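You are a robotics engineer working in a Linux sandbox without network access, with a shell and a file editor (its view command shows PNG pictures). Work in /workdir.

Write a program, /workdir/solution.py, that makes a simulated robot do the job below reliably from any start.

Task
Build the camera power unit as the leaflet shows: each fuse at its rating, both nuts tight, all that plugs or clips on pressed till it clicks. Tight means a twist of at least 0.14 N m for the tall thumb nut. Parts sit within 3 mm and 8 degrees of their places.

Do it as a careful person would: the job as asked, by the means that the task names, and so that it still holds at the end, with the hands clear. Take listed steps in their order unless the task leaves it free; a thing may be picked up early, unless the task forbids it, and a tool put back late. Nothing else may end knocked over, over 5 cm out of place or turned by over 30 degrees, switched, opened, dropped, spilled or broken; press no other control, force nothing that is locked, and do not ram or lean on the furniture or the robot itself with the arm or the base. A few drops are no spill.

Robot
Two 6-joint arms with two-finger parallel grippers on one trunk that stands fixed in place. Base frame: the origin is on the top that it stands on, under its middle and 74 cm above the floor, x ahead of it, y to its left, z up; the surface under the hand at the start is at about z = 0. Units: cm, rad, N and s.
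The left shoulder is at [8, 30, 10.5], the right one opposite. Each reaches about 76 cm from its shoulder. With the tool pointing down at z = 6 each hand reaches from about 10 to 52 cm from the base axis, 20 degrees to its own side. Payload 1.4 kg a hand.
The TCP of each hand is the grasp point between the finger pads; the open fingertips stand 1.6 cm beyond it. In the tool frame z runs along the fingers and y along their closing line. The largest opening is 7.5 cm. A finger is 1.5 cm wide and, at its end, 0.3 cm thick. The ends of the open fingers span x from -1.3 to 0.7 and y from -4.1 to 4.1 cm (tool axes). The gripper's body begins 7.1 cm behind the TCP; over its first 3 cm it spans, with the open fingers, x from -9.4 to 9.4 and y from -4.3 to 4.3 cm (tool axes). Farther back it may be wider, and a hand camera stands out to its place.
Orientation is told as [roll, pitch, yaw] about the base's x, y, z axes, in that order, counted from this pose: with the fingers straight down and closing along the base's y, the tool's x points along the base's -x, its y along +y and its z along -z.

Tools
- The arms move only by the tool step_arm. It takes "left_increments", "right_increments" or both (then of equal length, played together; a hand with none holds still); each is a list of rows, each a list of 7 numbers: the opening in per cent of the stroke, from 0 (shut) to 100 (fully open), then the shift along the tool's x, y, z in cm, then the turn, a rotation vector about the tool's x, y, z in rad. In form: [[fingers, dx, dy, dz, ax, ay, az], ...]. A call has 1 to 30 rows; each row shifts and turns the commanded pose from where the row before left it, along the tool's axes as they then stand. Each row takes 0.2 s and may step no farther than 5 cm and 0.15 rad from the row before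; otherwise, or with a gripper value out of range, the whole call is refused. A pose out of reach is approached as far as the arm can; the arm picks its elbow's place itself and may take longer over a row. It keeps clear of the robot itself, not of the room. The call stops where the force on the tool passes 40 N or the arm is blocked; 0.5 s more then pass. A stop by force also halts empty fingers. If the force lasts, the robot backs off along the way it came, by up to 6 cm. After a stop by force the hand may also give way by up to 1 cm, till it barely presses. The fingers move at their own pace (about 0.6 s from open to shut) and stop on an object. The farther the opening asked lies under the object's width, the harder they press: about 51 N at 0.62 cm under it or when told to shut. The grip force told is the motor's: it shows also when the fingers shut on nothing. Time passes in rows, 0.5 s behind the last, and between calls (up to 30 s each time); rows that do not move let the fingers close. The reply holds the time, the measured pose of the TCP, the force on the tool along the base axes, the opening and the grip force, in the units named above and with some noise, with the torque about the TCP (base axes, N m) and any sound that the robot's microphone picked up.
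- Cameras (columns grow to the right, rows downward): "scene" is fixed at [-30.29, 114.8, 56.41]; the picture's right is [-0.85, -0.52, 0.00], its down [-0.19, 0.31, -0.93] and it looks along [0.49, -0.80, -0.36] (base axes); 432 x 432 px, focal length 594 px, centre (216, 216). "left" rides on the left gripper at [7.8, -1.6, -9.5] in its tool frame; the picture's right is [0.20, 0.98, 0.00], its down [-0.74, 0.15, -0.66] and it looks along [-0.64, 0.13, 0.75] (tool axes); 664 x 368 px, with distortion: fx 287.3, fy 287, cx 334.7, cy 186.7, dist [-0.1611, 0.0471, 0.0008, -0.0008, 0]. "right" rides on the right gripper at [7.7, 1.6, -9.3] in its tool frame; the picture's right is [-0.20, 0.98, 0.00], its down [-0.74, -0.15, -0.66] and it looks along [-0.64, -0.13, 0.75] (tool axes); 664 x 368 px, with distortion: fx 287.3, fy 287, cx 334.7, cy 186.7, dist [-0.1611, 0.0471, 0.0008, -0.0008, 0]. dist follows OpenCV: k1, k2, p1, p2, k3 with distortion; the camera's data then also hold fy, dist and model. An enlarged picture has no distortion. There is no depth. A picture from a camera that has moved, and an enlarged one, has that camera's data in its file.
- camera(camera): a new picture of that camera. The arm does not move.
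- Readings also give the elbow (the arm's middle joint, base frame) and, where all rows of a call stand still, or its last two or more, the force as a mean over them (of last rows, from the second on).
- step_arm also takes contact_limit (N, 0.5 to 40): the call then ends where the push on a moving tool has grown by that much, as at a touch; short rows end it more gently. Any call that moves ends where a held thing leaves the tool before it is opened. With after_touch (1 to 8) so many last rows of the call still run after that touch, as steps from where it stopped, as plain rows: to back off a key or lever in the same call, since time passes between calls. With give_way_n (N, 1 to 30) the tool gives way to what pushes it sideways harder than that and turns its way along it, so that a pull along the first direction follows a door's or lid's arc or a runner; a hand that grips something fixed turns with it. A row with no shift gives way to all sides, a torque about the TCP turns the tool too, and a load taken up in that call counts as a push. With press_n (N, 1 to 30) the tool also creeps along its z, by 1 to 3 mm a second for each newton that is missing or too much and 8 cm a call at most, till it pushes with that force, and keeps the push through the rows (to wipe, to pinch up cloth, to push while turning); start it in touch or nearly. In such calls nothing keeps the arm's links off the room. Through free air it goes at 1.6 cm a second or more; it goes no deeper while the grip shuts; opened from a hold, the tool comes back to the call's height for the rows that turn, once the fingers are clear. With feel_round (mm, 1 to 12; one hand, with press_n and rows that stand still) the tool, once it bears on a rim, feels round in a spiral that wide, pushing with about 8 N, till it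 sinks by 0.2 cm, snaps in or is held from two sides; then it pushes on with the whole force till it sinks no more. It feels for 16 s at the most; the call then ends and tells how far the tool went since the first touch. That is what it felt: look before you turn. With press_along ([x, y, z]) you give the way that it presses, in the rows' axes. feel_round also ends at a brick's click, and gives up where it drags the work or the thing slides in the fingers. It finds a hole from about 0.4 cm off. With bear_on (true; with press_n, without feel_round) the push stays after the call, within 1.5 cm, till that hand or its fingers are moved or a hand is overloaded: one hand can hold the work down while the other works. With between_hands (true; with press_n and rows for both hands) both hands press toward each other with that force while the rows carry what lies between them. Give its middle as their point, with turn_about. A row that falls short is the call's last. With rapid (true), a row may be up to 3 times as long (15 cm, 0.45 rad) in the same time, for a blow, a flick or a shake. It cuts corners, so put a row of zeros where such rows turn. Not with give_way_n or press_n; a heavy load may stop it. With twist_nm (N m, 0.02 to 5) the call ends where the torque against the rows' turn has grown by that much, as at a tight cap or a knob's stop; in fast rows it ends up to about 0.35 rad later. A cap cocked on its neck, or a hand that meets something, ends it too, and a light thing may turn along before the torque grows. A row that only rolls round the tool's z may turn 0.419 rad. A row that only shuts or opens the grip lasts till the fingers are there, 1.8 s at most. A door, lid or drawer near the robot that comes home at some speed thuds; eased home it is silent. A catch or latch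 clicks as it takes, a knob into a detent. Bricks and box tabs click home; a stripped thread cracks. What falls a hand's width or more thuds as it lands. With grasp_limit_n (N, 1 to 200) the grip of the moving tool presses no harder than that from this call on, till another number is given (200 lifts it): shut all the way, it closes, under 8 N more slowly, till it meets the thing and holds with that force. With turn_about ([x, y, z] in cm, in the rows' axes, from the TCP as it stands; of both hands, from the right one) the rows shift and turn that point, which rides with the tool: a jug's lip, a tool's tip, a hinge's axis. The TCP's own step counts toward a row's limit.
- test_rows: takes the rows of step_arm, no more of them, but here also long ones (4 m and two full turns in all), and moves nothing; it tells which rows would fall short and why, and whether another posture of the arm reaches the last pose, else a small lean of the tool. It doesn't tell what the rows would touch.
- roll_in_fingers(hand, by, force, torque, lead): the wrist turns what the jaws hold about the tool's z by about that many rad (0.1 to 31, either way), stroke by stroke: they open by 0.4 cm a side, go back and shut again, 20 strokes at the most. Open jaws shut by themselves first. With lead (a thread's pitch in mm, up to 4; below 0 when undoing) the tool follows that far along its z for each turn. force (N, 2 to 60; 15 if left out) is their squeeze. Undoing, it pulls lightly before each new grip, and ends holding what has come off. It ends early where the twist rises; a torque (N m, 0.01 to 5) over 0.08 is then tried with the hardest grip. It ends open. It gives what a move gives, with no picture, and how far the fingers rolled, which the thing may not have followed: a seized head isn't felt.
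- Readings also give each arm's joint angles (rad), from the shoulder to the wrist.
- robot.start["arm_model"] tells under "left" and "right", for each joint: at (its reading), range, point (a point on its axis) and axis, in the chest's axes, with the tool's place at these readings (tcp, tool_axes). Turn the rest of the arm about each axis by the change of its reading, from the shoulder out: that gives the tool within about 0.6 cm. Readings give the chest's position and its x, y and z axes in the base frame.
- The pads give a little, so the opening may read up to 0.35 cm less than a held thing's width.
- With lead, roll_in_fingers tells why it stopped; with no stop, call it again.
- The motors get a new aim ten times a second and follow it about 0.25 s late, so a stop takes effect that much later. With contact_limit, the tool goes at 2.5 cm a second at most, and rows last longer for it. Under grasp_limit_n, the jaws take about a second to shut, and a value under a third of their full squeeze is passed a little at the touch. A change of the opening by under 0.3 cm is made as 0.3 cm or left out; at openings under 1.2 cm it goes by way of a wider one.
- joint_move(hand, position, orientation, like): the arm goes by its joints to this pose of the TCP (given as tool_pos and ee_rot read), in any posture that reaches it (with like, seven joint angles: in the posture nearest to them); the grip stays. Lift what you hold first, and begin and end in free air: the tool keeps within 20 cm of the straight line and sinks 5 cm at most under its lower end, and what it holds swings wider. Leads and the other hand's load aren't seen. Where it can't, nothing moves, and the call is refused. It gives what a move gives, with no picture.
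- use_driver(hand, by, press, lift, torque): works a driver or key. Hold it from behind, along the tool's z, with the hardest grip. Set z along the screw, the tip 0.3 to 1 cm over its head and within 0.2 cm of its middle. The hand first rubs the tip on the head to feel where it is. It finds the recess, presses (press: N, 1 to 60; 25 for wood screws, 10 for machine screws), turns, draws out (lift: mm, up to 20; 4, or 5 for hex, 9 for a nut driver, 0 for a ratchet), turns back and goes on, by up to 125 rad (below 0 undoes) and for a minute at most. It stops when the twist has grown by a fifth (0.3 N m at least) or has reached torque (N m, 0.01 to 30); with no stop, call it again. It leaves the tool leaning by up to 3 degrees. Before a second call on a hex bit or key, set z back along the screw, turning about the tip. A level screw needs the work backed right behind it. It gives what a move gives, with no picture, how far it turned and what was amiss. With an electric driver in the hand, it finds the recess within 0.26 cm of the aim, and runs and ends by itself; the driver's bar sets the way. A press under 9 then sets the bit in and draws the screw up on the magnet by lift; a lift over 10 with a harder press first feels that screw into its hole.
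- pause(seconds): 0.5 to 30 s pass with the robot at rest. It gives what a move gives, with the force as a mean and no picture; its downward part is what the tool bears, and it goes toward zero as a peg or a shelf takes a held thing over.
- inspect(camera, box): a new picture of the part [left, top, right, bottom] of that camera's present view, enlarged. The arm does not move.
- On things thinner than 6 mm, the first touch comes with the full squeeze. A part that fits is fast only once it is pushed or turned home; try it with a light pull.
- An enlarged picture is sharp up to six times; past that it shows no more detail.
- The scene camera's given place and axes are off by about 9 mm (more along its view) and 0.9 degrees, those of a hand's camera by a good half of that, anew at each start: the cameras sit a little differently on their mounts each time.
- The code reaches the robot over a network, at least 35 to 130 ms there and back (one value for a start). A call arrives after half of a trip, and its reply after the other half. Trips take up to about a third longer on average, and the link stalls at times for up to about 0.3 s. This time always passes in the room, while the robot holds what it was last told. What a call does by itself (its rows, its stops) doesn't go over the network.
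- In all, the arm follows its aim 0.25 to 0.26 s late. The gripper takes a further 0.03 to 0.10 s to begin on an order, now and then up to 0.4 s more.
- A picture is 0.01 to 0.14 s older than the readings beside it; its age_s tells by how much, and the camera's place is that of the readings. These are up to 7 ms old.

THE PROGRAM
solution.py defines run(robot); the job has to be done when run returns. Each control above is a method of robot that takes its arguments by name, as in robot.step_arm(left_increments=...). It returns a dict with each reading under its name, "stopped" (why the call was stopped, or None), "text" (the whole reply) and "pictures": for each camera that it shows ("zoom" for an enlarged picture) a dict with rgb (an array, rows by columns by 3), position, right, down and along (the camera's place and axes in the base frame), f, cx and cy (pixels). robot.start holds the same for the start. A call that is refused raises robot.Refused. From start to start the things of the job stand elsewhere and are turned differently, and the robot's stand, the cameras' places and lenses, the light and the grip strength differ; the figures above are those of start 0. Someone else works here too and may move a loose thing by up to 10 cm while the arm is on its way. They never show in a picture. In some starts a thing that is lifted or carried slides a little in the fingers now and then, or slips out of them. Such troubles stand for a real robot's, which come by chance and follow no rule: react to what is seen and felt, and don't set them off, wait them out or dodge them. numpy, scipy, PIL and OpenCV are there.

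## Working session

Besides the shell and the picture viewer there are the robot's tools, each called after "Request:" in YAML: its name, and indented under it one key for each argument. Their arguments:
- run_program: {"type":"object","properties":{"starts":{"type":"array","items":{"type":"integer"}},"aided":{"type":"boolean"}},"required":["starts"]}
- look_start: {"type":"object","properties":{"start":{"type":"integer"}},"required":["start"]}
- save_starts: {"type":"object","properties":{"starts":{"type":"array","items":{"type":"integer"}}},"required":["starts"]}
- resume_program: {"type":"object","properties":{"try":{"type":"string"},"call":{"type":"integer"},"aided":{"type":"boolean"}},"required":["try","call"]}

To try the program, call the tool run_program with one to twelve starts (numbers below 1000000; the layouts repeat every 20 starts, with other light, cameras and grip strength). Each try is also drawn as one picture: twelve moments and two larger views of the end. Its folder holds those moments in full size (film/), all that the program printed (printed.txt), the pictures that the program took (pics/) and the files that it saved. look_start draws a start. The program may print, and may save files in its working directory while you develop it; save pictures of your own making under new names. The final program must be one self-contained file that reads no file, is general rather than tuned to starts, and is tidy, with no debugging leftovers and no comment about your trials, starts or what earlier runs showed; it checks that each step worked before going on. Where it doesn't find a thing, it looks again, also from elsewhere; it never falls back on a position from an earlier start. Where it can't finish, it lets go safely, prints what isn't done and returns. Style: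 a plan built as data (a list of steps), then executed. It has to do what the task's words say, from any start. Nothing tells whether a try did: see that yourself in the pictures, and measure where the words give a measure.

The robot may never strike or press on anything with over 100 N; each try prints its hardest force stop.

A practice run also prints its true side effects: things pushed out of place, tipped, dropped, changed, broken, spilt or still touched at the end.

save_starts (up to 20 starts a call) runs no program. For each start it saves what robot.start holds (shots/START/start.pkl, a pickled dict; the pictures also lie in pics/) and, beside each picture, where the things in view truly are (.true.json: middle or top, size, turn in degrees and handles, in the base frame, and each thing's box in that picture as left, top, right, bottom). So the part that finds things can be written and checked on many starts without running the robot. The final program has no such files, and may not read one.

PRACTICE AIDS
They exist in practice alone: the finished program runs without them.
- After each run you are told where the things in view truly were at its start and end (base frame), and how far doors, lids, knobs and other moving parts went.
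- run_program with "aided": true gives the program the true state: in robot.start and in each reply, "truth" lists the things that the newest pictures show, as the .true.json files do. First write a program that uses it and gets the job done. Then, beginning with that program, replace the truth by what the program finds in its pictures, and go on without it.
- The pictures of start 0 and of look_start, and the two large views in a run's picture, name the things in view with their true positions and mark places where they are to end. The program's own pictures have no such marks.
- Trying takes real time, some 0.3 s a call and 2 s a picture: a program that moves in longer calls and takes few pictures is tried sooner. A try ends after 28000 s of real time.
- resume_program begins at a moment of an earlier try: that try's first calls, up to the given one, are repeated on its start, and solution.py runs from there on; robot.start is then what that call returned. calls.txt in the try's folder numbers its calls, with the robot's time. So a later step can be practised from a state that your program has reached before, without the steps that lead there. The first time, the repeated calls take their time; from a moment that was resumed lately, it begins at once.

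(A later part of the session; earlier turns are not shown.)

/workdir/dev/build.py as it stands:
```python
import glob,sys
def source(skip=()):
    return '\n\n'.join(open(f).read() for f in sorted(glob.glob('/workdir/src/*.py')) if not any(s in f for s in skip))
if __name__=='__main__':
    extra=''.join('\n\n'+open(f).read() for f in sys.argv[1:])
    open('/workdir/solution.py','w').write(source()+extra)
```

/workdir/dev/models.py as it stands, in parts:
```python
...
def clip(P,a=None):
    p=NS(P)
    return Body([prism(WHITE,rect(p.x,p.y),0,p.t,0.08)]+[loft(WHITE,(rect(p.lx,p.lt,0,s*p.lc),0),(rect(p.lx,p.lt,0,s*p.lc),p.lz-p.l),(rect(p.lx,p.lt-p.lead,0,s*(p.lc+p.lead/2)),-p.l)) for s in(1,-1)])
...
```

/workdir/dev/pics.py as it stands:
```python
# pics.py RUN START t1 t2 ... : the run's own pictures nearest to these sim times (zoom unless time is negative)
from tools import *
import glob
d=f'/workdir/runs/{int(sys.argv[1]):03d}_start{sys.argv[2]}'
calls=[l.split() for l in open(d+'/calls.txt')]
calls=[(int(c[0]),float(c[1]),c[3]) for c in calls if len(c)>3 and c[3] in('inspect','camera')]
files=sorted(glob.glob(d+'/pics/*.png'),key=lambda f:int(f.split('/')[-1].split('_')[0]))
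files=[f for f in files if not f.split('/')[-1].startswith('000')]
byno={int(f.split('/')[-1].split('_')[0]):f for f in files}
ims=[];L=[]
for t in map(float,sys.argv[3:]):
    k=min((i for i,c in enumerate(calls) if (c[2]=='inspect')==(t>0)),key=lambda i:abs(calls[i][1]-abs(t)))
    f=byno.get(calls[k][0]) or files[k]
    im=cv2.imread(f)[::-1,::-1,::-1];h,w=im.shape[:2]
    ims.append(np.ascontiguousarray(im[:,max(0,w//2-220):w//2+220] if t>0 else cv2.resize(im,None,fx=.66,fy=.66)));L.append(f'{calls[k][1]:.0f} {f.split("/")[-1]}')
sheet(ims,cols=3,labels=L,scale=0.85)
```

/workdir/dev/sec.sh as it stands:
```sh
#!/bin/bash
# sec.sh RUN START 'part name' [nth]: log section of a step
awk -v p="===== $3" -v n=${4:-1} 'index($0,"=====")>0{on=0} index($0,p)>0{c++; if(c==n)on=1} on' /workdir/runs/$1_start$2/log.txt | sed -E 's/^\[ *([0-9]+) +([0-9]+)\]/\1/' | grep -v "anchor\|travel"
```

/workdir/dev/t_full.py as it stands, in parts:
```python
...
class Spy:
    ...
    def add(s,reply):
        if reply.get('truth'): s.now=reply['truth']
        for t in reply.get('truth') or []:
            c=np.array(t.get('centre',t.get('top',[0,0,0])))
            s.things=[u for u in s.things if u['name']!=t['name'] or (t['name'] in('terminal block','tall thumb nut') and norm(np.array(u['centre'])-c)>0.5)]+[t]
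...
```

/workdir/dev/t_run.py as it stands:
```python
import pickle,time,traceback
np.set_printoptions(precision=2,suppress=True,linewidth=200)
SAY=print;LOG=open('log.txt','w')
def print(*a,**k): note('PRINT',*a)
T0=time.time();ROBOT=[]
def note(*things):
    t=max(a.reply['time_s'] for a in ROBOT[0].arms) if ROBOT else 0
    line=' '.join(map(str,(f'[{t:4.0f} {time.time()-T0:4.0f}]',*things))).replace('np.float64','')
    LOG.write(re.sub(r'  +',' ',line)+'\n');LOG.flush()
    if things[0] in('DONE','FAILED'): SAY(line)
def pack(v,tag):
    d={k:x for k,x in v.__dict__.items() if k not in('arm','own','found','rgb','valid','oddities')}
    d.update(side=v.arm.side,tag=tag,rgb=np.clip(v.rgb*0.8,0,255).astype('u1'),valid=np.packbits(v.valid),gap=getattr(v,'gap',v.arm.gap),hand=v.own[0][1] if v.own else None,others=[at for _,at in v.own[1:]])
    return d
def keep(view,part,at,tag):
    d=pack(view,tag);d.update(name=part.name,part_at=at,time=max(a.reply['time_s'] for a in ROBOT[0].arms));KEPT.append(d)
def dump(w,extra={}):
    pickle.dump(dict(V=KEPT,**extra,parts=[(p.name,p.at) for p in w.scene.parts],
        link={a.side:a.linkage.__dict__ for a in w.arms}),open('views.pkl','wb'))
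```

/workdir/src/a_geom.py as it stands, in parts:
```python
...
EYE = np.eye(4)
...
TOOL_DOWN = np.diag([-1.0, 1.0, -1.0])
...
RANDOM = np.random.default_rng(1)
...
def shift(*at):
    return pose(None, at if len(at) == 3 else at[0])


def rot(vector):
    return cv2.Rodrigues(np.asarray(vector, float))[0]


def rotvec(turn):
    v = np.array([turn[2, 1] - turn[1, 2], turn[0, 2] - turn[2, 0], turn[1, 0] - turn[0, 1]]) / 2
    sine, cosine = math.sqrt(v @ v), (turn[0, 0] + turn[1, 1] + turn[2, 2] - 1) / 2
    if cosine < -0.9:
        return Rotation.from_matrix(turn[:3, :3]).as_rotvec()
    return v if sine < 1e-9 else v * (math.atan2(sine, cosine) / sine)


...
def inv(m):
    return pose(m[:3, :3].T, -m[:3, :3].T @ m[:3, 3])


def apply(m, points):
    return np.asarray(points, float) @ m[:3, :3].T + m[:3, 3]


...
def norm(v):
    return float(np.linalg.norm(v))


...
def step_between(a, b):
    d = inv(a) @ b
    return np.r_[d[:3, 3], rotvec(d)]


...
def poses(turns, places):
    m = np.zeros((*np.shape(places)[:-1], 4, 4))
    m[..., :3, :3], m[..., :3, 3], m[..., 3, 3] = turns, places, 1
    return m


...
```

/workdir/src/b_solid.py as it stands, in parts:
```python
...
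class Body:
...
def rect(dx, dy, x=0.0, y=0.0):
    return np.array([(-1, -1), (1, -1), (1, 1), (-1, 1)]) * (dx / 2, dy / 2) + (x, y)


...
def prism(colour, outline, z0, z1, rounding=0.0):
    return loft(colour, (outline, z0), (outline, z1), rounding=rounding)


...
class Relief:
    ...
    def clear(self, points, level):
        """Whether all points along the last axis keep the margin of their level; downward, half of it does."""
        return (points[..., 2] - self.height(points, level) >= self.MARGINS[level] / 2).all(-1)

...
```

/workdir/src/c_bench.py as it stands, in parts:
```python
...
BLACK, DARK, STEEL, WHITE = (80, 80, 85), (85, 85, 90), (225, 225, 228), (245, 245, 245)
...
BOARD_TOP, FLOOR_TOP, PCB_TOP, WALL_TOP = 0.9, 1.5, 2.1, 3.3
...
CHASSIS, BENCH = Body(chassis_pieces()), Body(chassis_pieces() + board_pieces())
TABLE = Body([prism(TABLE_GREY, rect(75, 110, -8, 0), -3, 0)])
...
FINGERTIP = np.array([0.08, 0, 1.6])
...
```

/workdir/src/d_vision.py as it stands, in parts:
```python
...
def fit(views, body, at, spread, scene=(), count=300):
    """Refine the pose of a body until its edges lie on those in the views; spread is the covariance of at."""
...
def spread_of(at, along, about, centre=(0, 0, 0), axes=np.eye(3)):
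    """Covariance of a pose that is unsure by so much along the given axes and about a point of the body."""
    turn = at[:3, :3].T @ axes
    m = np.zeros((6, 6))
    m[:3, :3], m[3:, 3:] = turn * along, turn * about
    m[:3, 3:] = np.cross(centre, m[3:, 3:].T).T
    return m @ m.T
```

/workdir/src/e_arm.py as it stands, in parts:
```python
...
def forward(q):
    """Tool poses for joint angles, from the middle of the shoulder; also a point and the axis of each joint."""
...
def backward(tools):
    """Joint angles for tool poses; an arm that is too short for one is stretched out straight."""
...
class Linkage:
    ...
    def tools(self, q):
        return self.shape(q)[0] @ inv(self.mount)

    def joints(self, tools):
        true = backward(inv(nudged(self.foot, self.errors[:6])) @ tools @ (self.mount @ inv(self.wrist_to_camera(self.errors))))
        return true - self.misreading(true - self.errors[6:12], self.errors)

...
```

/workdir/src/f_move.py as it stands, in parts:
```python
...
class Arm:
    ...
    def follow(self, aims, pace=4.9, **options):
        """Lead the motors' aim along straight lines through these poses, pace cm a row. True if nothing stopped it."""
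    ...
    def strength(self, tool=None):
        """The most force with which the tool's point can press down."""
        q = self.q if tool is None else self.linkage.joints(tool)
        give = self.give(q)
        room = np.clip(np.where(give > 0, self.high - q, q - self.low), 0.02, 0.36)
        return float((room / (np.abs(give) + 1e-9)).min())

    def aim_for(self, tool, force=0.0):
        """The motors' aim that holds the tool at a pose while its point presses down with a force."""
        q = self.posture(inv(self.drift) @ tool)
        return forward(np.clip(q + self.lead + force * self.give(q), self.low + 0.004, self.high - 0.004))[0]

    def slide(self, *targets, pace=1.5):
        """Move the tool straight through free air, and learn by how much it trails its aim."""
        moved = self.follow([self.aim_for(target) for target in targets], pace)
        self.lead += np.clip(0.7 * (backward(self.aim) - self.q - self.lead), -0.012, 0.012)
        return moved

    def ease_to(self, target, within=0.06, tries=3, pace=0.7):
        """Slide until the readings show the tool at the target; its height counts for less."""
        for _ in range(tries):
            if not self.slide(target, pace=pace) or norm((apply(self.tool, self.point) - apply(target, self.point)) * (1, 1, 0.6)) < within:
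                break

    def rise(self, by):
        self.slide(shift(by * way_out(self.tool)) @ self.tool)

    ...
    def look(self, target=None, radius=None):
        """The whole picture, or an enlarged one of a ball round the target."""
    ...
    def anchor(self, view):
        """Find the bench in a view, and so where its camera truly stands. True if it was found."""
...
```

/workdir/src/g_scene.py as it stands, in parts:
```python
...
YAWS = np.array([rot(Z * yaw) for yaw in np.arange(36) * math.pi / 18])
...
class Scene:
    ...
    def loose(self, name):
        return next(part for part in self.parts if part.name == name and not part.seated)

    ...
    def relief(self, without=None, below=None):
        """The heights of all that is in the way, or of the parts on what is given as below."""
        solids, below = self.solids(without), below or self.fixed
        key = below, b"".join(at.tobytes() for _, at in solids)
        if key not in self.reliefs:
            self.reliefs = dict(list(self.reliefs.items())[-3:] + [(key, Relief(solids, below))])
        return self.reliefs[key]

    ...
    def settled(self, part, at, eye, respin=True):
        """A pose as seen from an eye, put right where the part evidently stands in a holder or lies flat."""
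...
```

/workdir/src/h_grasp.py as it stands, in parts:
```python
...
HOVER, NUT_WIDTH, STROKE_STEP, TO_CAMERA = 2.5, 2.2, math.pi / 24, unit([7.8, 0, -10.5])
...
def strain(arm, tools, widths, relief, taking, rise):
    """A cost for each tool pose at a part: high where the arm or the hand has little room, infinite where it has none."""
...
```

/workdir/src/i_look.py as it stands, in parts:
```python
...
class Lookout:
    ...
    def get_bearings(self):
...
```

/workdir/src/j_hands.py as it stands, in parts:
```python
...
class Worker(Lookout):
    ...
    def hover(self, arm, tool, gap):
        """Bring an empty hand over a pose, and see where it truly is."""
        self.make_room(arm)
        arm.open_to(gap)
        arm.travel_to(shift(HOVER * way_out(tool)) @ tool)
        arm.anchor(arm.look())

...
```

```bash
cd /workdir; grep -h "out of reach" runs/023_start2*/log.txt | sed -E 's/^\[ *([0-9]+) +([0-9]+)\]/\1/' | cut -c1-420 | awk 'NR%3==1' | head -9; cat src/e_arm.py
```

```text
165 said left left hand out of reach, approached as far as the arm can: row 20 (row 20: the arm would meet the robot's body; short by 0.8 cm and 0.087 rad)
1798 said left left hand out of reach, approached as far as the arm can: row 1 (row 1: the arm would meet the robot's body; short by 0.7 cm and 0.122 rad)
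1820 said left left hand out of reach, approached as far as the arm can: row 1 (row 1: the arm would meet the robot's body; short by 0.9 cm and 0.052 rad)
1891 said right right hand out of reach, approached as far as the arm can: row 21 (row 21: the arm would meet the robot's body; short by 0.3 cm and 0.07 rad)
2142 said left left hand out of reach, approached as far as the arm can: row 8 (row 8: the arm would meet the robot's body; short by 0.5 cm and 0.105 rad)
1897 said right right hand out of reach, approached as far as the arm can: row 1 (row 1: the arm would meet the robot's body; short by 0.7 cm and 0.105 rad)
1913 said right right hand out of reach, approached as far as the arm can: row 4 (row 4: the arm would meet the other arm; short by 0.8 cm and 0.017 rad)
# ======================================================================== the arms

SHOULDER, UPPER_ARM, FOREARM, FOREARM_BEND, WRIST, HAND, HAND_OFFSET = 2.0, 26.4, 25.224, 0.2402, 7.4, 16.62, 4.4
STROKE = 7.5


class Trouble(Exception):
    """A step did not go as it should."""


def forward(q):
    """Tool poses for joint angles, from the middle of the shoulder; also a point and the axis of each joint."""
    swing, lift, bend, nod, wag, roll = np.moveaxis(q, -1, 0)[..., None]
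    out, side = np.cos(swing) * X + np.sin(swing) * Y, np.cos(swing) * Y - np.sin(swing) * X

    def link(pitch):
        return out * np.sin(pitch) + Z * np.cos(pitch)

    elbow = SHOULDER * out + UPPER_ARM * link(lift)
    wrist = elbow + FOREARM * link(lift + bend - FOREARM_BEND)
    ahead, back = link(lift + bend + nod), link(lift + bend + nod + math.pi / 2)
    hub = wrist + WRIST * ahead
    z, across = ahead * np.cos(wag) + side * np.sin(wag), side * np.cos(wag) - ahead * np.sin(wag)
    x, y = back * np.cos(roll) + across * np.sin(roll), across * np.cos(roll) - back * np.sin(roll)
    tools = poses(np.stack([x, y, z], -1), hub + HAND * z + HAND_OFFSET * x)
    points = np.stack([0 * out, SHOULDER * out, elbow, wrist, hub, hub], -2)
    return tools, points, np.stack([0 * out + Z, side, side, side, -back, z], -2)


def backward(tools):
    """Joint angles for tool poses; an arm that is too short for one is stretched out straight."""
    x, z = tools[..., :3, 0], tools[..., :3, 2]
    hub = tools[..., :3, 3] - HAND * z - HAND_OFFSET * x
    swing = np.arctan2(hub[..., 1:2], hub[..., :1])
    out, side = np.cos(swing) * X + np.sin(swing) * Y, np.cos(swing) * Y - np.sin(swing) * X

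    def dot(a, b):
        return (a * b).sum(-1, keepdims=True)

    wag, pitch = np.arcsin(np.clip(dot(z, side), -1, 1)), np.arctan2(dot(z, out), z[..., 2:]) % (2 * math.pi)
    ahead, back = out * np.sin(pitch) + Z * np.cos(pitch), out * np.cos(pitch) - Z * np.sin(pitch)
    u, v = dot(hub - WRIST * ahead, out) - SHOULDER, (hub - WRIST * ahead)[..., 2:]
    cosine = (u * u + v * v - UPPER_ARM ** 2 - FOREARM ** 2) / (2 * UPPER_ARM * FOREARM)
    knee = np.arccos(np.clip(cosine, -1, 1))
    lift = np.arctan2(u, v) - np.arctan2(FOREARM * np.sin(knee), UPPER_ARM + FOREARM * np.cos(knee))
    bend = knee + FOREARM_BEND
    roll = np.arctan2(dot(x, side * np.cos(wag) - ahead * np.sin(wag)), dot(x, back))
    return np.concatenate([swing, lift, bend, pitch - lift - bend, wag, roll], -1)


def camera_pose(picture):
    u, _, v = np.linalg.svd(np.c_[picture["right"], picture["down"], picture["along"]])
    return pose(u @ v, picture["position"])


class Linkage:
    """Where an arm's camera and fingers truly are for its readings, learnt from sightings of the bench."""

    # foot (6), zeros of the joints (6), their sag (6), camera mount (6)
    DOUBT = np.r_[5, 5, 0.4, 0.012, 0.012, 0.1, 0.001, [0.05] * 5, 0.001, [0.02] * 5, [0.6] * 3, [0.015] * 3]
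    PLAY = np.diag(np.r_[[0.09] * 3, [0.003] * 3] ** 2)

    def __init__(self, foot, mount):
        self.foot, self.given_mount = foot, mount
        self.errors, self.spread = np.zeros(24), np.diag(self.DOUBT ** 2)
        self.sightings, self.seen_mount = [], None

    def wrist_to_camera(self, errors):
        return nudged(self.given_mount, errors[18:])

    @property
    def mount(self):
        """The camera's pose with respect to the fingers."""
        return self.wrist_to_camera(self.errors) if self.seen_mount is None else self.seen_mount

    @staticmethod
    def misreading(q, errors):
        tools, points, axes = forward(q)
        lever = np.cross(axes, tools[..., None, :3, 3] - points)[..., 2] / -30
        return errors[6:12] + errors[12:18] * lever

    def shape(self, q, errors=None):
        """The true poses of the camera and the places of the joints."""
        errors = self.errors if errors is None else errors
        tools, points, _ = forward(q + self.misreading(q, errors))
        foot = nudged(self.foot, errors[:6])
        return foot @ tools @ self.wrist_to_camera(errors), apply(foot, points)

    def tools(self, q):
        return self.shape(q)[0] @ inv(self.mount)

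    def joints(self, tools):
        true = backward(inv(nudged(self.foot, self.errors[:6])) @ tools @ (self.mount @ inv(self.wrist_to_camera(self.errors))))
        return true - self.misreading(true - self.errors[6:12], self.errors)

    def camera_spread(self, q):
        """How unsure the camera's pose is, as a step along the bench's axes."""
        undo = inv(self.shape(q)[0])
        slope = np.array([small_steps(self.shape(q, e)[0] @ undo) for e in self.errors + 1e-4 * np.eye(24)]).T / 1e-4
        to_bench = adjoint(inv(undo))
        return slope @ self.spread @ slope.T + to_bench @ self.PLAY @ to_bench.T

    def misfits(self, errors):
        q, undo, weight = map(np.array, zip(*self.sightings))
        return (weight @ small_steps(self.shape(q, errors)[0] @ undo)[..., None])[..., 0]

    def learn(self, q, camera, spread):
        weight = np.linalg.cholesky(np.linalg.inv(spread + adjoint(camera) @ self.PLAY @ adjoint(camera).T)).T
        self.sightings.append((q, inv(camera), weight))
        for attempt in range(4):
            misfit = self.misfits(self.errors)
            slope = np.array([self.misfits(e) - misfit for e in self.errors + 1e-5 * np.eye(24)]) / 1e-5
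            trust = 1 / np.sqrt(1 + (misfit ** 2).sum(1, keepdims=True) / 30) if attempt > 1 else 1
            slope, misfit = (slope * trust).reshape(24, -1), (misfit * trust).ravel()
            self.spread = np.linalg.inv(slope @ slope.T + np.diag(self.DOUBT ** -2.0))
            self.errors = self.errors - self.spread @ (slope @ misfit + self.errors / self.DOUBT ** 2)
```

```bash
cd /workdir; cat > dev/win.sh <<'E'
#!/bin/bash
# win.sh RUN START t0 t1 [grep -v pattern]
sed -E 's/^\[ *([0-9]+) +([0-9]+)\]/\1/' /workdir/runs/$1_start$2/log.txt | awk -v a=$3 -v b=$4 '$1>=a && $1<=b' | grep -v "${5:-anchor\|suspect\|in hand}" | sed -E 's/\(([-0-9.]+)\)/\1/g; s/-0\.([] ])/0\1/g; s/0\.([] ])/0\1/g; s/([^0-9])0\.([0-9])/\1.\2/g; s/ \]/]/g' | cut -c1-${W:-125}
E
chmod +x dev/win.sh; dev/win.sh 023 211 318 401; echo; dev/win.sh 023 219 535 616
```

```text
322 line up .49 209 [ .04 -.02 -.02] miss [-.08 .09 1.32] [ .02 .01 -.02]
324 line up .48 171 [ .01 -.01 -.01] miss [.12 .07 .94] [ 0 0 -.01]
326 line up .49 178 [-.01 0 -.01] miss [.11 .04 .89] [0 0 0]
327 line up .45 181 [-.01 .01 .04] miss [.17 .15 .92] [ .01 -.01 .01]
329 bear .07 0 .0 -> [-.08 .09 .46 .01 0 0] [-1.7, -2.3, 4.4]
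330 bear -.39 0 .0 -> [-.04 .08 .36 .01 -.01 0] [-1.7, -4.7, 6.4]
333 bear -.14 0 .3 -> [-.04 .09 .34 .01 0 -.01] [-3.3, -3.3, 4.2]
335 bear -.16 0 .55 -> [-.05 .09 .3 .01 0 -.01] [-6.8, -2.8, 2.4]
337 bear .2 14 .0 -> [-.38 -.13 .02 -.01 .01 0] [-1.3, -.4, 14.2]
339 bear -.08 22 .0 -> [-.82 -.27 -.55 -.02 .04 0] [-.1, 2.9, 20.4]
340 bear -.65 28 .0 -> [-1.01 -.24 -.61 -.02 .05 0] [-2.4, 3.9, 27.6]
341 bear -.71 29 .0 -> [-1.05 -.24 -.65 -.02 .05 0] [-4.0, -.6, 28.8]
344 bear -.65 2 .0 -> [-.11 .05 .16 .01 -.01 .01] [-1.1, -2.4, 3.4]
344 stands at [-.03 .03 .23 -.02 -.01 .01]
346 sight relay .34 337 [.13 .01 .09] [ .06 -.02 -.08]
346 left at [ .12 .13 .31 .04 -.03 -.07] seated False
358 pressed 14 [-.46 .05 -.12] [-.5, -.4, 13.0]
360 pressed 22 [-.63 -.09 -.42] [-.3, -1.0, 21.2]
361 pressed 28 [-.79 -.06 -.83] [1.2, 1.6, 28.5]
362 pressed 34 [-.88 0 -.91] [2.0, 4.8, 37.3]
365 sight relay .35 524 [-.19 .04 .08] [ 0 -.13 0]
365 pressed home False [-.01 .04 .09 0 -.13 0]
365 PRINT relay: it does not click
367 examine relay [1.53, 1.38, 1.34] [1.46, 1.25, 1.05, .97] .41 1.05
376 pressed 14 [-.11 -.06 -.02] [-.1, 1.0, 14.2]
378 pressed 22 [-.28 -.15 -.2] [-.3, -.4, 20.1]
379 pressed 28 [-.5 -.25 -.61] [1.6, 2.9, 26.7]
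380 pressed 34 [-.55 -.25 -.7] [.3, .7, 34.4]
383 sight relay .36 581 [-.21 .1 .16] [ .01 -.11 0]
383 pressed home False [-.05 .11 .17 .01 -.11 0]
383 PRINT relay: it does not click
385 examine relay [1.72, 1.58, 1.51] [1.5, 1.29, 1.23] .21 1.08
394 pressed 14 [-.04 -.02 -.04] [-.8, -.5, 13.8]
395 pressed 22 [-.21 -.06 -.26] [-.4, -1.1, 21.1]
396 pressed 28 [-.47 -.19 -.61] [.0, -1.3, 26.9]
398 said right heard: snap
398 pressed 34 [-.16 -.16 -.84] [.5, -.8, 32.5]
401 sight relay .37 562 [-.06 .05 .05] [ 0 .01 -.01]
401 pressed home True [-.07 .06 .05 0 .01 -.01]
401 OK relay 2 273
401 ===== buzzer call 275

536 line up .51 171 [-.01 .01 -.01] miss [.07 .21 .95] [.01 0 .01]
538 bear .1 0 .0 -> [-.01 .04 .39 0 .01 0] [2.1, -2.5, 1.6]
539 bear -.46 0 .0 -> [0 .04 .35 .01 .01 0] [-.6, -2.2, 4.3]
542 bear -.15 0 .3 -> [-.03 .06 .32 .01 0 -.01] [-3.9, -3.6, 1.7]
544 bear -.18 0 .55 -> [-.01 .03 .29 .01 0 0] [-4.5, -.9, 2.3]
546 bear .19 14 .0 -> [-.23 -.22 -.06 -.01 .01 0] [-2.7, .4, 12.4]
548 bear -.16 22 .0 -> [-.65 -.36 -.69 -.02 .03 0] [-1.2, -.1, 20.0]
549 bear -.79 28 .0 -> [-.75 -.39 -.82 -.02 .03 0] [-.7, -1.0, 26.2]
550 bear -.92 34 .0 -> [-.78 -.52 -.92 -.03 .03 0] [-2.3, .7, 32.1]
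554 bear -.92 2 .0 -> [-.03 .02 .17 0 -.01 0] [-3.2, -1.9, 4.1]
554 stands at [ .05 .09 .36 -.01 -.02 -.01]
556 sight relay .3 430 [.06 .04 .07] [-.02 0 0]
556 left at [ .1 .11 .44 -.02 -.01 -.01] seated False
568 pressed 14 [-.24 -.63 -.31] [.3, -.1, 12.0]
569 pressed 22 [-.33 -.89 -.63] [1.4, 1.3, 21.9]
571 pressed 28 [-.46 -.98 -1.06] [.3, .8, 27.0]
572 said right stopped in row 3 (right hand): the force on the tool passed its limit at 40 N (the readings are from after the
572 pressed 34 [ .42 -.59 -.2] [.4, -.8, 2.6]
574 sight relay .29 838 [-.04 -.3 .15] [ .12 -.03 -.01]
574 pressed home False [ 0 -.12 .16 .12 -.03 -.01]
574 PRINT relay: it does not click
576 examine relay [1.56, 1.41, 1.39] [1.43, 1.19, .89] .54 1.05
576 plan relay (1.54, ['right'])
582 sight relay .28 739 [ .09 .02 -.03] [.01 0 0]
586 at part [ .06 -.06 .09 0 0 0] [.0, .0, .8]
587 gripped 2.05 2.08 60.2
589 OFF hand [-.38 .03 .37] tilt 11
593 line up .48 329 [-.02 .02 -.03] miss [-.23 -.22 1.17] [-.01 .02 -.01]
595 line up .48 318 [ .01 -.02 .02] miss [-.1 -.06 .92] [0 0 0]
597 line up .48 301 [ 0 -.03 0] miss [-.13 -.1 .77] [-.01 0 0]
600 line up .46 327 [ .08 -.06 .02] miss [-.08 .02 .9] [ 0 0 0]
601 bear .05 0 .0 -> [ .14 .11 .4 0 0 0] [1.0, 1.6, 2.2]
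602 bear -.45 0 .0 -> [ .13 .11 .37 0 0 0] [.8, .1, 4.9]
605 bear -.13 0 .3 -> [ .02 .04 .38 .01 0 0] [.5, .2, 3.2]
608 bear -.12 0 .55 -> [ .05 .03 .36 0 -.01 -.01] [-3.4, -1.6, 2.2]
609 bear .26 14 .0 -> [-.11 -.05 .15 0 0 0] [-1.8, .6, 12.2]
610 said right heard: snap
610 bear .05 22 .0 -> [-.26 -.13 -.33 -.01 .01 0] [-.4, 1.0, 19.6]
612 bear -.33 2 .0 -> [ .03 .01 -.05 0 0 0] [1.3, 2.9, 2.7]
616 sight relay .33 761 [ .03 .04 -.04] [0 .01 .01]
616 left at [ .05 .05 -.09 0 .01 .01] seated True
616 OK relay 1 362
616 ===== buzzer call 445
```

```bash
cd /workdir; P="anchor\|suspect\|in hand\|line up\|at part"; dev/win.sh 023 201 1160 1300 "$P"; echo; dev/win.sh 023 203 915 1004 "$P"
```

```text
1167 bear 1.74 0 .0 -> [ .1 .15 1.87 .01 0 -.01] [7.0, -4.4, 1.7]
1168 bear 1.02 0 .0 -> [ .07 .09 1.22 .01 0 0] [.5, -.6, 1.0]
1169 bear .37 0 .0 -> [ .07 .07 .6 .01 0 0] [1.2, .0, 1.3]
1171 bear -.25 0 .0 -> [-.08 .07 .05 .01 0 0] [-1.0, .0, .2]
1172 bear -.05 14 .0 -> [-.05 -.04 -.06 -.01 .01 0] [-2.9, 1.8, 12.9]
1173 bear -.16 22 .0 -> [-.09 -.19 -.15 -.01 .01 0] [-1.1, -.1, 22.1]
1174 bear -.25 28 .0 -> [ .13 -.42 -.73 -.04 0 0] [-2.9, -1.6, 26.3]
1176 bear -.83 34 .0 -> [ .12 -.49 -.81 -.04 .01 0] [-1.5, -1.7, 33.1]
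1178 bear -.81 2 .0 -> [-.03 .11 -.04 0 .01 0] [.0, -.1, 3.4]
1178 stands at [-.04 .06 .1 .02 0 0]
1180 sight fuse guard .33 200 [-.07 .01 0] [0 .01 .01]
1180 left at [ .04 .05 .1 .02 -.01 .01] seated False
1194 pressed 14 [-.1 .2 1.09] [-3.2, .9, 25.7]
1195 pressed 22 [-.26 .2 .83] [-1.7, .1, 34.4]
1196 said left stopped in row 3 (left hand): the force on the tool passed its limit at 42 N (the readings are from after the 
1196 pressed 28 [-.13 .01 1.51] [-1.9, .3, .4]
1199 said left stopped in row 11 (left hand): the force on the tool passed its limit at 44 N (the readings are from after the
1199 pressed 34 [-.23 .14 1.53] [-1.1, 1.3, .1]
1201 sight fuse guard .02 232 [.06 .01 .08] [ 0 0 -.01]
1201 OFF sight [-3.04 2.71 -3.29] tilt 11
1201 pressed home False [ .06 .02 .08 0 0 -.01]
1201 PRINT fuse guard: it does not click
1207 examine fuse guard [1.36, 1.3, 1.16] [1.33, 1.14, 1.08, .74] .19 .12
1207 OFF examine [-.51 .75 -.76] tilt 72
1211 examine fuse guard [1.99, 1.99, 1.84] [1.22, 1.07, .98, .9] .15 .25
1211 OFF examine [-.31 -.02 -.66] tilt 72
1217 examine fuse guard [2.01, 1.97, 1.92] [1.14, 1.06, .8] .34 .04
1217 OFF examine [ .21 .6 -1.11] tilt 72
1224 examine fuse guard [1.36, 1.32, 1.31] [.99, .87, .87, .66] .12 .34
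1224 OFF examine [-.28 -.28 .36] tilt 72
1224 plan fuse guard (2.18, ['left'])
1232 sight fuse guard .17 237 [-.03 -.07 -.03] [.01 .01 .03]
1232 OFF sight [-.33 -.04 .51] tilt 72
1238 gripped .0 1.47 3.7
1240 PRINT fuse guard: the grip missed it
1242 examine fuse guard [2.01, 1.85, 1.62] [1.66, 1.44, 1.23, .88] .23 .31
1242 plan fuse guard False
1249 sight fuse guard .33 221 [ .02 .01 0] [0 .04 0]
1254 gripped 2.82 2.87 35.9
1256 OFF hand [-.26 .13 .3] tilt 83
1265 sight fuse guard .3 265 [ .15 -.22 .02] [-.01 .01 0]
1271 gripped 1.43 1.47 31.9
1288 bear 1.64 0 .0 -> [ .02 .06 1.65 0 0 0] [5.5, 4.5, 1.1]
1290 bear .8 0 .0 -> [-.04 .02 .79 0 0 0] [.2, -.7, -.2]
1291 bear -.06 0 .0 -> [-.21 .16 .07 0 0 0] [-3.7, -2.3, 1.1]
1293 bear -.03 14 .0 -> [ .14 .41 -.29 .02 0 0] [-.7, .5, 13.8]
1294 said right heard: snap
1294 bear -.39 22 .0 -> [ .31 .65 -.71 .03 -.01 0] [1.1, 1.1, 22.3]
1296 bear -.71 2 .0 -> [-.1 .17 -.15 .01 0 0] [-2.4, -1.8, 1.9]
1299 sight fuse guard .41 297 [.12 .14 .14] [ .01 .02 0]
1299 left at [-.19 .01 -.02 -.01 -.01 -.01] seated True
1299 OK fuse guard 2 434
1299 ===== terminal block call 868

918 bear 1.94 0 .0 -> [ .04 -.06 1.9 -.01 0 0] [.3, .1, .1]
919 bear 1.05 0 .0 -> [-.02 .07 1.27 0 0 0] [.4, .0, 1.0]
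920 bear .42 0 .0 -> [-.01 .06 .96 0 0 -.01] [-.4, -.2, 3.4]
923 bear .46 0 .3 -> [ .08 -.01 .29 0 0 -.01] [-2.3, 2.9, -.3]
924 bear -.56 0 .0 -> [ .08 -.01 .01 0 0 -.01] [.8, -1.1, 3.5]
925 bear -.09 14 .0 -> [ .24 0 -.26 -.01 -.01 -.01] [1.8, -.4, 14.1]
927 bear -.36 22 .0 -> [ .34 -.08 -.51 -.01 -.01 -.01] [.2, -2.0, 19.7]
928 bear -.61 28 .0 -> [ .45 -.22 -.76 -.02 -.02 -.01] [-1.2, -.8, 25.8]
929 bear -.86 34 .0 -> [ .57 -.27 -1.23 -.03 -.02 -.01] [.5, -2.4, 30.8]
931 bear -1.23 2 .0 -> [ .03 -.16 -.14 -.01 .01 -.01] [-1.3, -.6, 1.7]
931 stands at [0 .02 .02 0 .01 0]
932 said left heard: snap
933 sight fuse guard .39 224 [-.06 -.04 .13] [ 0 .01 -.01]
933 left at [ .07 .06 .14 0 0 -.01] seated False
938 said left heard: pop
945 pressed 14 [-.15 -.62 -.15] [-1.4, -4.2, 11.1]
946 pressed 22 [-.42 -.56 -.82] [-.3, -3.6, 20.4]
947 pressed 28 [-.53 -.53 -1.35] [.6, -4.6, 26.8]
948 pressed 34 [-.58 -.53 -1.53] [-.9, -6.5, 33.1]
952 sight fuse guard .16 283 [ .03 .01 -.01] [0 .05 .01]
952 OFF sight [ .23 2.11 -2.77] tilt 10
952 pressed home False [-.04 .01 0 0 .05 .01]
952 PRINT fuse guard: it does not click
961 examine fuse guard [1.7, 1.62, 1.45] [1.63, 1.55, 1.55] .07 .95
961 OFF examine [ .25 .35 -.66] tilt 13
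964 examine fuse guard [1.62, 1.56, 1.5] [1.72, 1.15, 1.13, .96] .57 2.29
964 OFF examine [ .02 -.09 -.34] tilt 13
964 plan fuse guard (1.6, ['left'])
976 sight fuse guard .42 280 [-.15 .28 .52] [ .05 -.04 .02]
980 gripped 1.4 1.47 32.8
991 bear 1.76 0 .0 -> [ .08 -.01 1.83 0 0 0] [1.3, -1.7, .6]
992 bear .98 0 .0 -> [.01 .08 1.28 0 0 0] [1.7, -.9, .0]
993 bear .43 0 .0 -> [.01 .03 1.09 0 0 0] [3.0, -2.9, 3.8]
996 bear .59 0 .3 -> [ .03 -.06 .75 0 0 0] [-6.2, 6.2, -2.4]
997 bear -.1 0 .0 -> [ .15 -.02 .28 0 0 0] [.6, -1.1, .2]
998 bear -.57 0 .0 -> [ .16 .02 .17 .01 0 0] [-2.5, 2.5, -.6]
999 bear .07 14 .0 -> [ .35 -.05 -.17 0 -.01 0] [-.6, .4, 12.3]
1000 said left heard: snap
1000 bear -.27 22 .0 -> [ .35 -.04 -.44 0 -.01 0] [.4, -2.1, 20.4]
1002 bear -.44 2 .0 -> [ .11 -.04 0 0 0 0] [6.2, -7.1, 3.1]
1004 sight fuse guard .45 292 [ .03 -.09 .03] [ 0 .01 0]
1004 left at [ .09 .04 .03 0 0 0] seated True
1004 OK fuse guard 1 349
1004 ===== terminal block call 711
```

```bash
cd /workdir; P="anchor\|suspect\|in hand\|line up\|at part\|bear\|OFF\|examine"; dev/win.sh 023 211 1502 1761 "$P" | awk 'NR<14 || NR>38' | head -32; echo; dev/win.sh 023 211 1202 1402 "$P" | head -30; dev/win.sh 023 200 2095 2200 "$P" | head -12
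```

```text
1502 sight terminal block .43 630 [ .02 -.12 -.11] [-.02 -.02 -.01]
1502 left at [ .08 0 -.1 -.02 -.02 -.01] seated True
1502 OK terminal block 0 207
1502 ===== terminal block call 1145
1506 plan terminal block False
1506 shove terminal block [-16.99 18.38 .62] .04 [-1.07 -.9 0] False left
1513 sight terminal block .5 446 [.01 0 .01] [.01 0 0]
1520 shoved [-.04 .07 0 0 0 0] [.5, -.1, .1]
1523 plan terminal block False
1523 shove terminal block [-17.46 17.91 .62] .03 [-1.21 -.7 0] False left
1530 sight terminal block .47 501 [0 .01 .01] [.01 .01 0]
1535 shoved [ .02 .11 .13 -.01 0 0] [.1, -.3, .0]
1538 plan terminal block False
1636 plan terminal block False
1636 shove terminal block [-17.45 17.48 .62] .05 [.24 1.38 0] False left
1643 sight terminal block .41 719 [-.04 .01 .06] [ 0 -.01 0]
1649 shoved [-.05 -.2 .08 0 0 .01] [2.6, -1.5, -1.2]
1652 shove terminal block [-17.29 18.16 .62] .03 [1.38 .24 0] False left
1660 sight terminal block .55 615 [-.01 -.01 -.03] [-.01 .02 -.01]
1665 shoved [ .1 -.19 .12 0 0 0] [-2.1, .2, -1.2]
1667 plan terminal block False
1667 shove terminal block [-16.97 18.06 .62] .06 [1.32 .48 0] False left
1674 sight terminal block .55 628 [ .07 .03 -.03] [0 .01 0]
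1679 shoved [ 0 -.12 .12 0 0 0] [-2.4, 1.9, -.1]
1682 plan terminal block False
1682 shove terminal block [-16.45 18.06 .62] .13 [-1.21 -.7 0] False left
1689 sight terminal block .51 599 [0 -.04 -.03] [-.01 .01 0]
1694 shoved [ .05 .12 .04 0 0 0] [1.1, .1, .4]
1697 plan terminal block (7.41, ['left', 'left'])
1705 sight terminal block .69 424 [ 0 0 .1] [-.01 -.03 0]
1709 gripped 1.5 1.64 58.6
1723 stands at [ .07 .05 .01 .01 0 0]

1202 sight 5 A fuse .6 307 [-.03 .07 .18] [-.01 -.03 0]
1202 left at [ .05 .04 .05 -.01 -.04 0] seated True
1202 OK 5 A fuse 5 287
1202 ===== fuse guard call 929
1211 plan fuse guard False
1220 sight fuse guard .42 322 [-.02 .04 .05] [ .02 -.01 -.02]
1223 gripped 2.83 2.87 34.9
1232 PRINT fuse guard: no free way for the left arm
1244 sight fuse guard .61 224 [ .14 -.1 -.02] [-.02 .01 0]
1244 left at [-.14 -.13 -.21 .01 0 .02] seated False
1254 plan fuse guard False
1264 sight fuse guard .65 125 [-.43 -.07 .65] [-.06 .03 -.05]
1268 gripped 2.81 2.87 34.2
1274 PRINT fuse guard: no free way for the left arm
1283 sight fuse guard .55 222 [ .04 -.11 .01] [ 0 0 0]
1283 left at [-.09 .01 -.13 0 0 -.01] seated False
1286 plan fuse guard False
1294 sight fuse guard .44 337 [0 .04 .1] [-.03 0 0]
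1298 gripped 2.81 2.87 34.1
1299 PRINT fuse guard: no free way for the right arm
1308 sight fuse guard .66 157 [ .07 -.07 -.11] [-.03 0 0]
1308 left at [-.06 .03 .09 0 -.02 -.02] seated False
1317 shove fuse guard [-19.04 -8.09 .74] .04 [-.48 1.32 0] False right
1323 sight fuse guard .57 207 [.04 .06 .05] [-.01 0 -.02]
1328 shoved [ .08 -.16 .18 .01 .01 0] [1.4, .0, 1.2]
1340 plan fuse guard False
1349 sight fuse guard .63 124 [-.06 -.04 .19] [-.02 0 -.01]
1353 gripped 2.81 2.87 34.0
1366 sight fuse guard .69 297 [-.02 .04 -.09] [-.02 -.02 -.02]
1369 gripped 1.51 1.47 36.1
2095 sight 5 A fuse .59 364 [.13 .02 .18] [.01 .02 0]
2095 left at [-.15 .06 .08 -.01 -.01 0] seated True
2095 OK 5 A fuse 0 140
2095 ===== fuse guard call 1254
2099 shove fuse guard [ -2.6 -21.63 -.13] .21 [-3.5 0 0] True right
2110 sight fuse guard .0 15 [0 0 0] [0 0 0]
2118 shoved [-1.96 3.28 .02 -.12 -.07 .04] [9.3, -.3, 7.7]
2132 plan fuse guard False
2142 sight fuse guard .59 314 [0 .02 .05] [-.01 0 .01]
2146 gripped 2.8 2.87 39.8
2147 PRINT fuse guard: no free way for the right arm
2155 sight fuse guard .5 154 [-.05 .18 -.01] [ .01 .01 0]
```

```bash
cd /workdir; P="anchor\|suspect\|in hand\|line up\|at part\|OFF"; dev/win.sh 023 200 990 1331 "$P\|examine" | head -34; echo;  dev/win.sh 023 203 620 765 "$P" | head -40
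```

```text
990 sight relay .35 354 [.04 .13 .06] [ .01 .01 -.02]
990 left at [ .09 .2 -.02 0 0 -.03] seated True
990 OK relay 2 559
990 ===== buzzer call 554
994 plan buzzer (2.13, ['right'])
1002 sight buzzer .57 388 [ .11 .05 -.14] [ 0 -.01 0]
1006 gripped 1.96 2.1 51.1
1016 bear .31 0 .0 -> [-.01 -.11 .57 -.01 0 0] [-.4, .3, 2.4]
1016 bear -.28 0 .0 -> [ .03 -.07 .55 -.01 0 0] [.1, .5, 3.5]
1019 bear .05 0 .3 -> [ .02 -.12 .57 -.01 -.01 0] [-.1, -.3, 1.9]
1022 bear .07 0 .55 -> [ .07 -.11 .57 -.01 -.01 0] [-3.0, -3.5, 1.2]
1023 bear .47 14 .0 -> [-.04 -.07 .45 0 0 0] [-3.4, -3.1, 13.0]
1024 bear .35 22 .0 -> [-.03 -.01 .35 0 0 0] [-1.4, -.9, 21.8]
1026 bear .25 28 .0 -> [-.18 .2 -.27 .02 .01 0] [-1.6, -2.6, 25.4]
1027 said right stopped in row 3 (right hand): the arm was blocked; the commanded pose is now the measured one
1027 bear -.37 34 .0 -> [ .03 -.13 .57 0 -.01 0] [2.4, 3.2, 4.0]
1028 bear .57 2 .0 -> [ .13 -.05 .54 -.01 -.01 0] [-1.2, -2.1, 4.4]
1028 stands at [ .17 -.06 .58 .03 -.02 0]
1030 sight buzzer .07 230 [0 -.04 .06] [-.06 -.03 0]
1030 left at [ .1 -.05 .65 .01 .06 0] seated False
1081 shove buzzer [3.57 .75 2.29] .46 [-1.5 -2.6 0] True left
1093 sight buzzer .64 248 [-.02 -.22 .17] [-.02 -.01 -.01]
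1099 shoved [-.12 .15 .73 0 -.01 0] [.7, .3, 1.2]
1116 PRINT buzzer: there is no room to grip it or to shove it
1122 shove buzzer [ 4.21 -.12 2.01] .51 [-1.92 -1.61 0] True left
1127 sight buzzer .49 280 [.09 .24 .35] [0 0 .01]
1135 shoved [.59 .22 .72 0 .01 0] [-1.8, 2.5, 1.4]
1138 PRINT buzzer: there is no room to grip it or to shove it
1153 shove buzzer [3.58 .67 2.55] .78 [-1.92 -1.61 0] True left
1162 sight buzzer .31 333 [ .05 .06 -.3] [ .01 -.01 .02]
1169 shoved [0 -.73 .12 .02 0 0] [2.3, -2.6, 3.8]
1172 shove buzzer [ 3.24 -.71 2.55] .49 [-.87 -.5 0] True left
1179 sight buzzer .57 281 [-.03 -.08 -.15] [-.02 -.01 0]
1185 shoved [ .12 .4 .03 -.02 0 0] [3.7, -.7, 3.7]

620 sight 3 A fuse .59 266 [.18 .09 .08] [ .07 -.08 .01]
620 left at [-.04 -.12 .08 -.08 .06 .01] seated True
620 OK 3 A fuse 0 144
620 ===== 10 A fuse call 409
620 plan 10 A fuse (7.35, ['left', 'left'])
637 sight 10 A fuse .47 410 [ .1 -.03 -.06] [ .07 -.03 0]
642 gripped .0 1.87 42.1
644 PRINT 10 A fuse: the grip missed it
646 examine 10 A fuse [1.78, 1.41, 1.36] [1.55, 1.2, 1.0] .34 .0
646 plan 10 A fuse (7.35, ['left', 'left'])
651 sight 10 A fuse .49 419 [-.02 -.01 .04] [ .03 -.03 .02]
655 gripped 1.69 1.87 55.6
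665 sight 10 A fuse .41 406 [ .17 .02 -.11] [ .06 -.03 .01]
665 left at [ .13 -.19 .07 -.01 -.06 -.03] seated False
665 plan 10 A fuse (3.98, ['left'])
676 sight 10 A fuse .46 490 [-.05 -.01 -.1] [ .08 .04 0]
679 gripped 1.8 1.87 54.7
694 bear -.12 0 .0 -> [-.12 .1 .59 .01 .01 0] [-2.4, 1.8, 2.9]
697 bear .09 0 .3 -> [-.15 .22 .6 .02 .02 0] [-.8, 1.2, 2.8]
700 bear .1 0 .55 -> [-.23 .13 .61 .03 .02 0] [-1.8, 2.9, 1.6]
702 bear .51 14 .0 -> [ .3 .32 -.01 .02 -.01 -.01] [1.5, .5, 9.2]
703 bear -.11 22 .0 -> [ .66 .22 -.85 .01 -.04 -.01] [-.8, -1.1, 19.7]
704 bear -.95 26 .0 -> [ .83 .31 -1.03 .01 -.04 -.02] [-2.2, -2.5, 23.7]
707 bear -1.03 2 .0 -> [-.07 .06 .2 .03 0 .01] [-2.0, 2.0, 2.6]
707 stands at [-.02 .1 .29 .05 0 .01]
710 sight 10 A fuse .52 362 [.03 .05 .09] [0 -.01 .02]
710 left at [-.06 .05 .38 .05 .01 .04] seated False
722 pressed 14 [-.17 .22 -.33] [-.2, -.8, 12.5]
724 pressed 22 [-.42 .44 -.72] [-.5, -.2, 21.1]
725 pressed 28 [-.55 .49 -1.21] [1.4, -2.3, 27.7]
726 pressed 34 [-.65 .49 -1.35] [2.3, -4.5, 35.7]
729 sight 10 A fuse .33 385 [-.02 -.01 .17] [-.08 0 .01]
729 pressed home False [-.02 -.03 .17 -.08 0 .01]
729 PRINT 10 A fuse: it does not click
731 examine 10 A fuse [1.34, 1.32, .96] [1.28, .92, .67] .36 .0
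731 plan 10 A fuse (1.85, ['left'])
734 sight 10 A fuse .36 397 [-.01 -.23 -.3] [0 -.01 0]
738 gripped .47 .52 55.1
751 bear -.06 0 .0 -> [.12 .04 .53 0 .01 0] [1.7, -.9, 4.6]
754 bear .03 0 .3 -> [ .1 -.02 .42 0 .01 -.01] [-1.4, 2.7, .9]
```

```bash
cd /workdir
cat > dev/t_play.py <<'E'
def run(robot):
    w=Worker(robot);ROBOT.append(w);w.get_bearings();w.scene.unknown=0;D=dict(free=[],press=[])
    w.scene.fixed.add(Body([prism(DARK,rect(50,24,-5,y),0,5) for y in (27,-27)]+[prism(DARK,rect(14,90,-18),0,5)]),EYE);w.scene.reliefs.clear()
    try:
      for arm in w.arms:
        for spot,lean in (((-3.8,5,PCB_TOP),0.0),((3,-2,FLOOR_TOP),0.6),((3,7,FLOOR_TOP),-0.5)):
            turns=np.array([yaw@rot(Y*lean)@TOOL_DOWN for yaw in YAWS]);tools=poses(turns,np.array(spot)-turns@FINGERTIP)
            c=strain(arm,shift(0.9*Z)@tools,np.zeros(len(tools)),w.scene.relief(),False,HOVER)
            if np.isinf(c.min()): note('none');continue
            tool=tools[c.argmin()]
            try: w.hover(arm,shift(1.0*Z)@tool,0)
            except Trouble as e: note(e);continue
            q0=backward(arm.aim);rec=[(q0,arm.q,0)];off=np.zeros(6)
            for k in range(36):
                s=(0.003,0.006,0.012)[k%3];off=np.clip(off*0.8+RANDOM.normal(0,s,6),-0.022,0.022)*(k%9!=8)+off*(k%9==8)
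                arm.follow([forward(q0+off)[0]]);rec.append((q0+off,arm.q,arm.reply['time_s']))
            D['free'].append(rec)
            arm.slide(shift(2.5*Z)@tool);arm.anchor(arm.look());arm.slide(shift(0.9*Z)@tool);arm.ease_to(shift(0.3*Z)@tool);arm.anchor(arm.look())
            arm.follow([arm.aim_for(shift(-0.2*Z)@tool)],0.3);rec=[];loose=arm.drift;keepl=arm.linkage.learn;arm.linkage.learn=lambda *a:None
            for f in (4,10,14,18,22,22,26,26,30,30,34,34,37,15,2):
                if f>arm.strength()*1.2: continue
                level=(arm.tool-tool)[2,3] if rec else 0
                ok=arm.follow([arm.aim_for(shift(level*Z)@tool,f)]*2,1.2);r=arm.reply
                v=arm.look();sp=spread_of(EYE,0.5,0.03,tool[:3,3]);fo=max((fit([v],BENCH,EYE,sp*s,[(TABLE,EYE)],500) for s in(1,0.3,0.1)),key=lambda f:f.support)
                arm.drift=inv(fo.at)@arm.drift
                rec.append(dict(f=f,aim=backward(arm.aim),q=arm.q,true=arm.tool,read=loose@arm.linkage.tools(arm.q),qt=arm.linkage.joints(inv(loose)@arm.tool),F=r[arm.side+'_ft_force'],lead=arm.lead.copy(),ok=ok))
                note('press',f,ok,round(fo.support,2),'F',r[arm.side+'_ft_force'],'true',apply(arm.tool,FINGERTIP)-apply(tool,FINGERTIP),rotvec(arm.tool[:3,:3]@tool[:3,:3].T),'flex',(arm.q-rec[-1]['qt'])*1000,'lag',round(norm(step_between(forward(arm.q)[0],arm.aim)[:3]),1))
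            D['press'].append(rec);arm.linkage.learn=keepl;arm.drift=loose;arm.rise(HOVER+1)
    except Exception: note('FAILED',traceback.format_exc()[-700:])
    pickle.dump(D,open('play.pkl','wb'))
E
python3 dev/build.py dev/t_run.py dev/t_play.py
```

```text
(no output)
```

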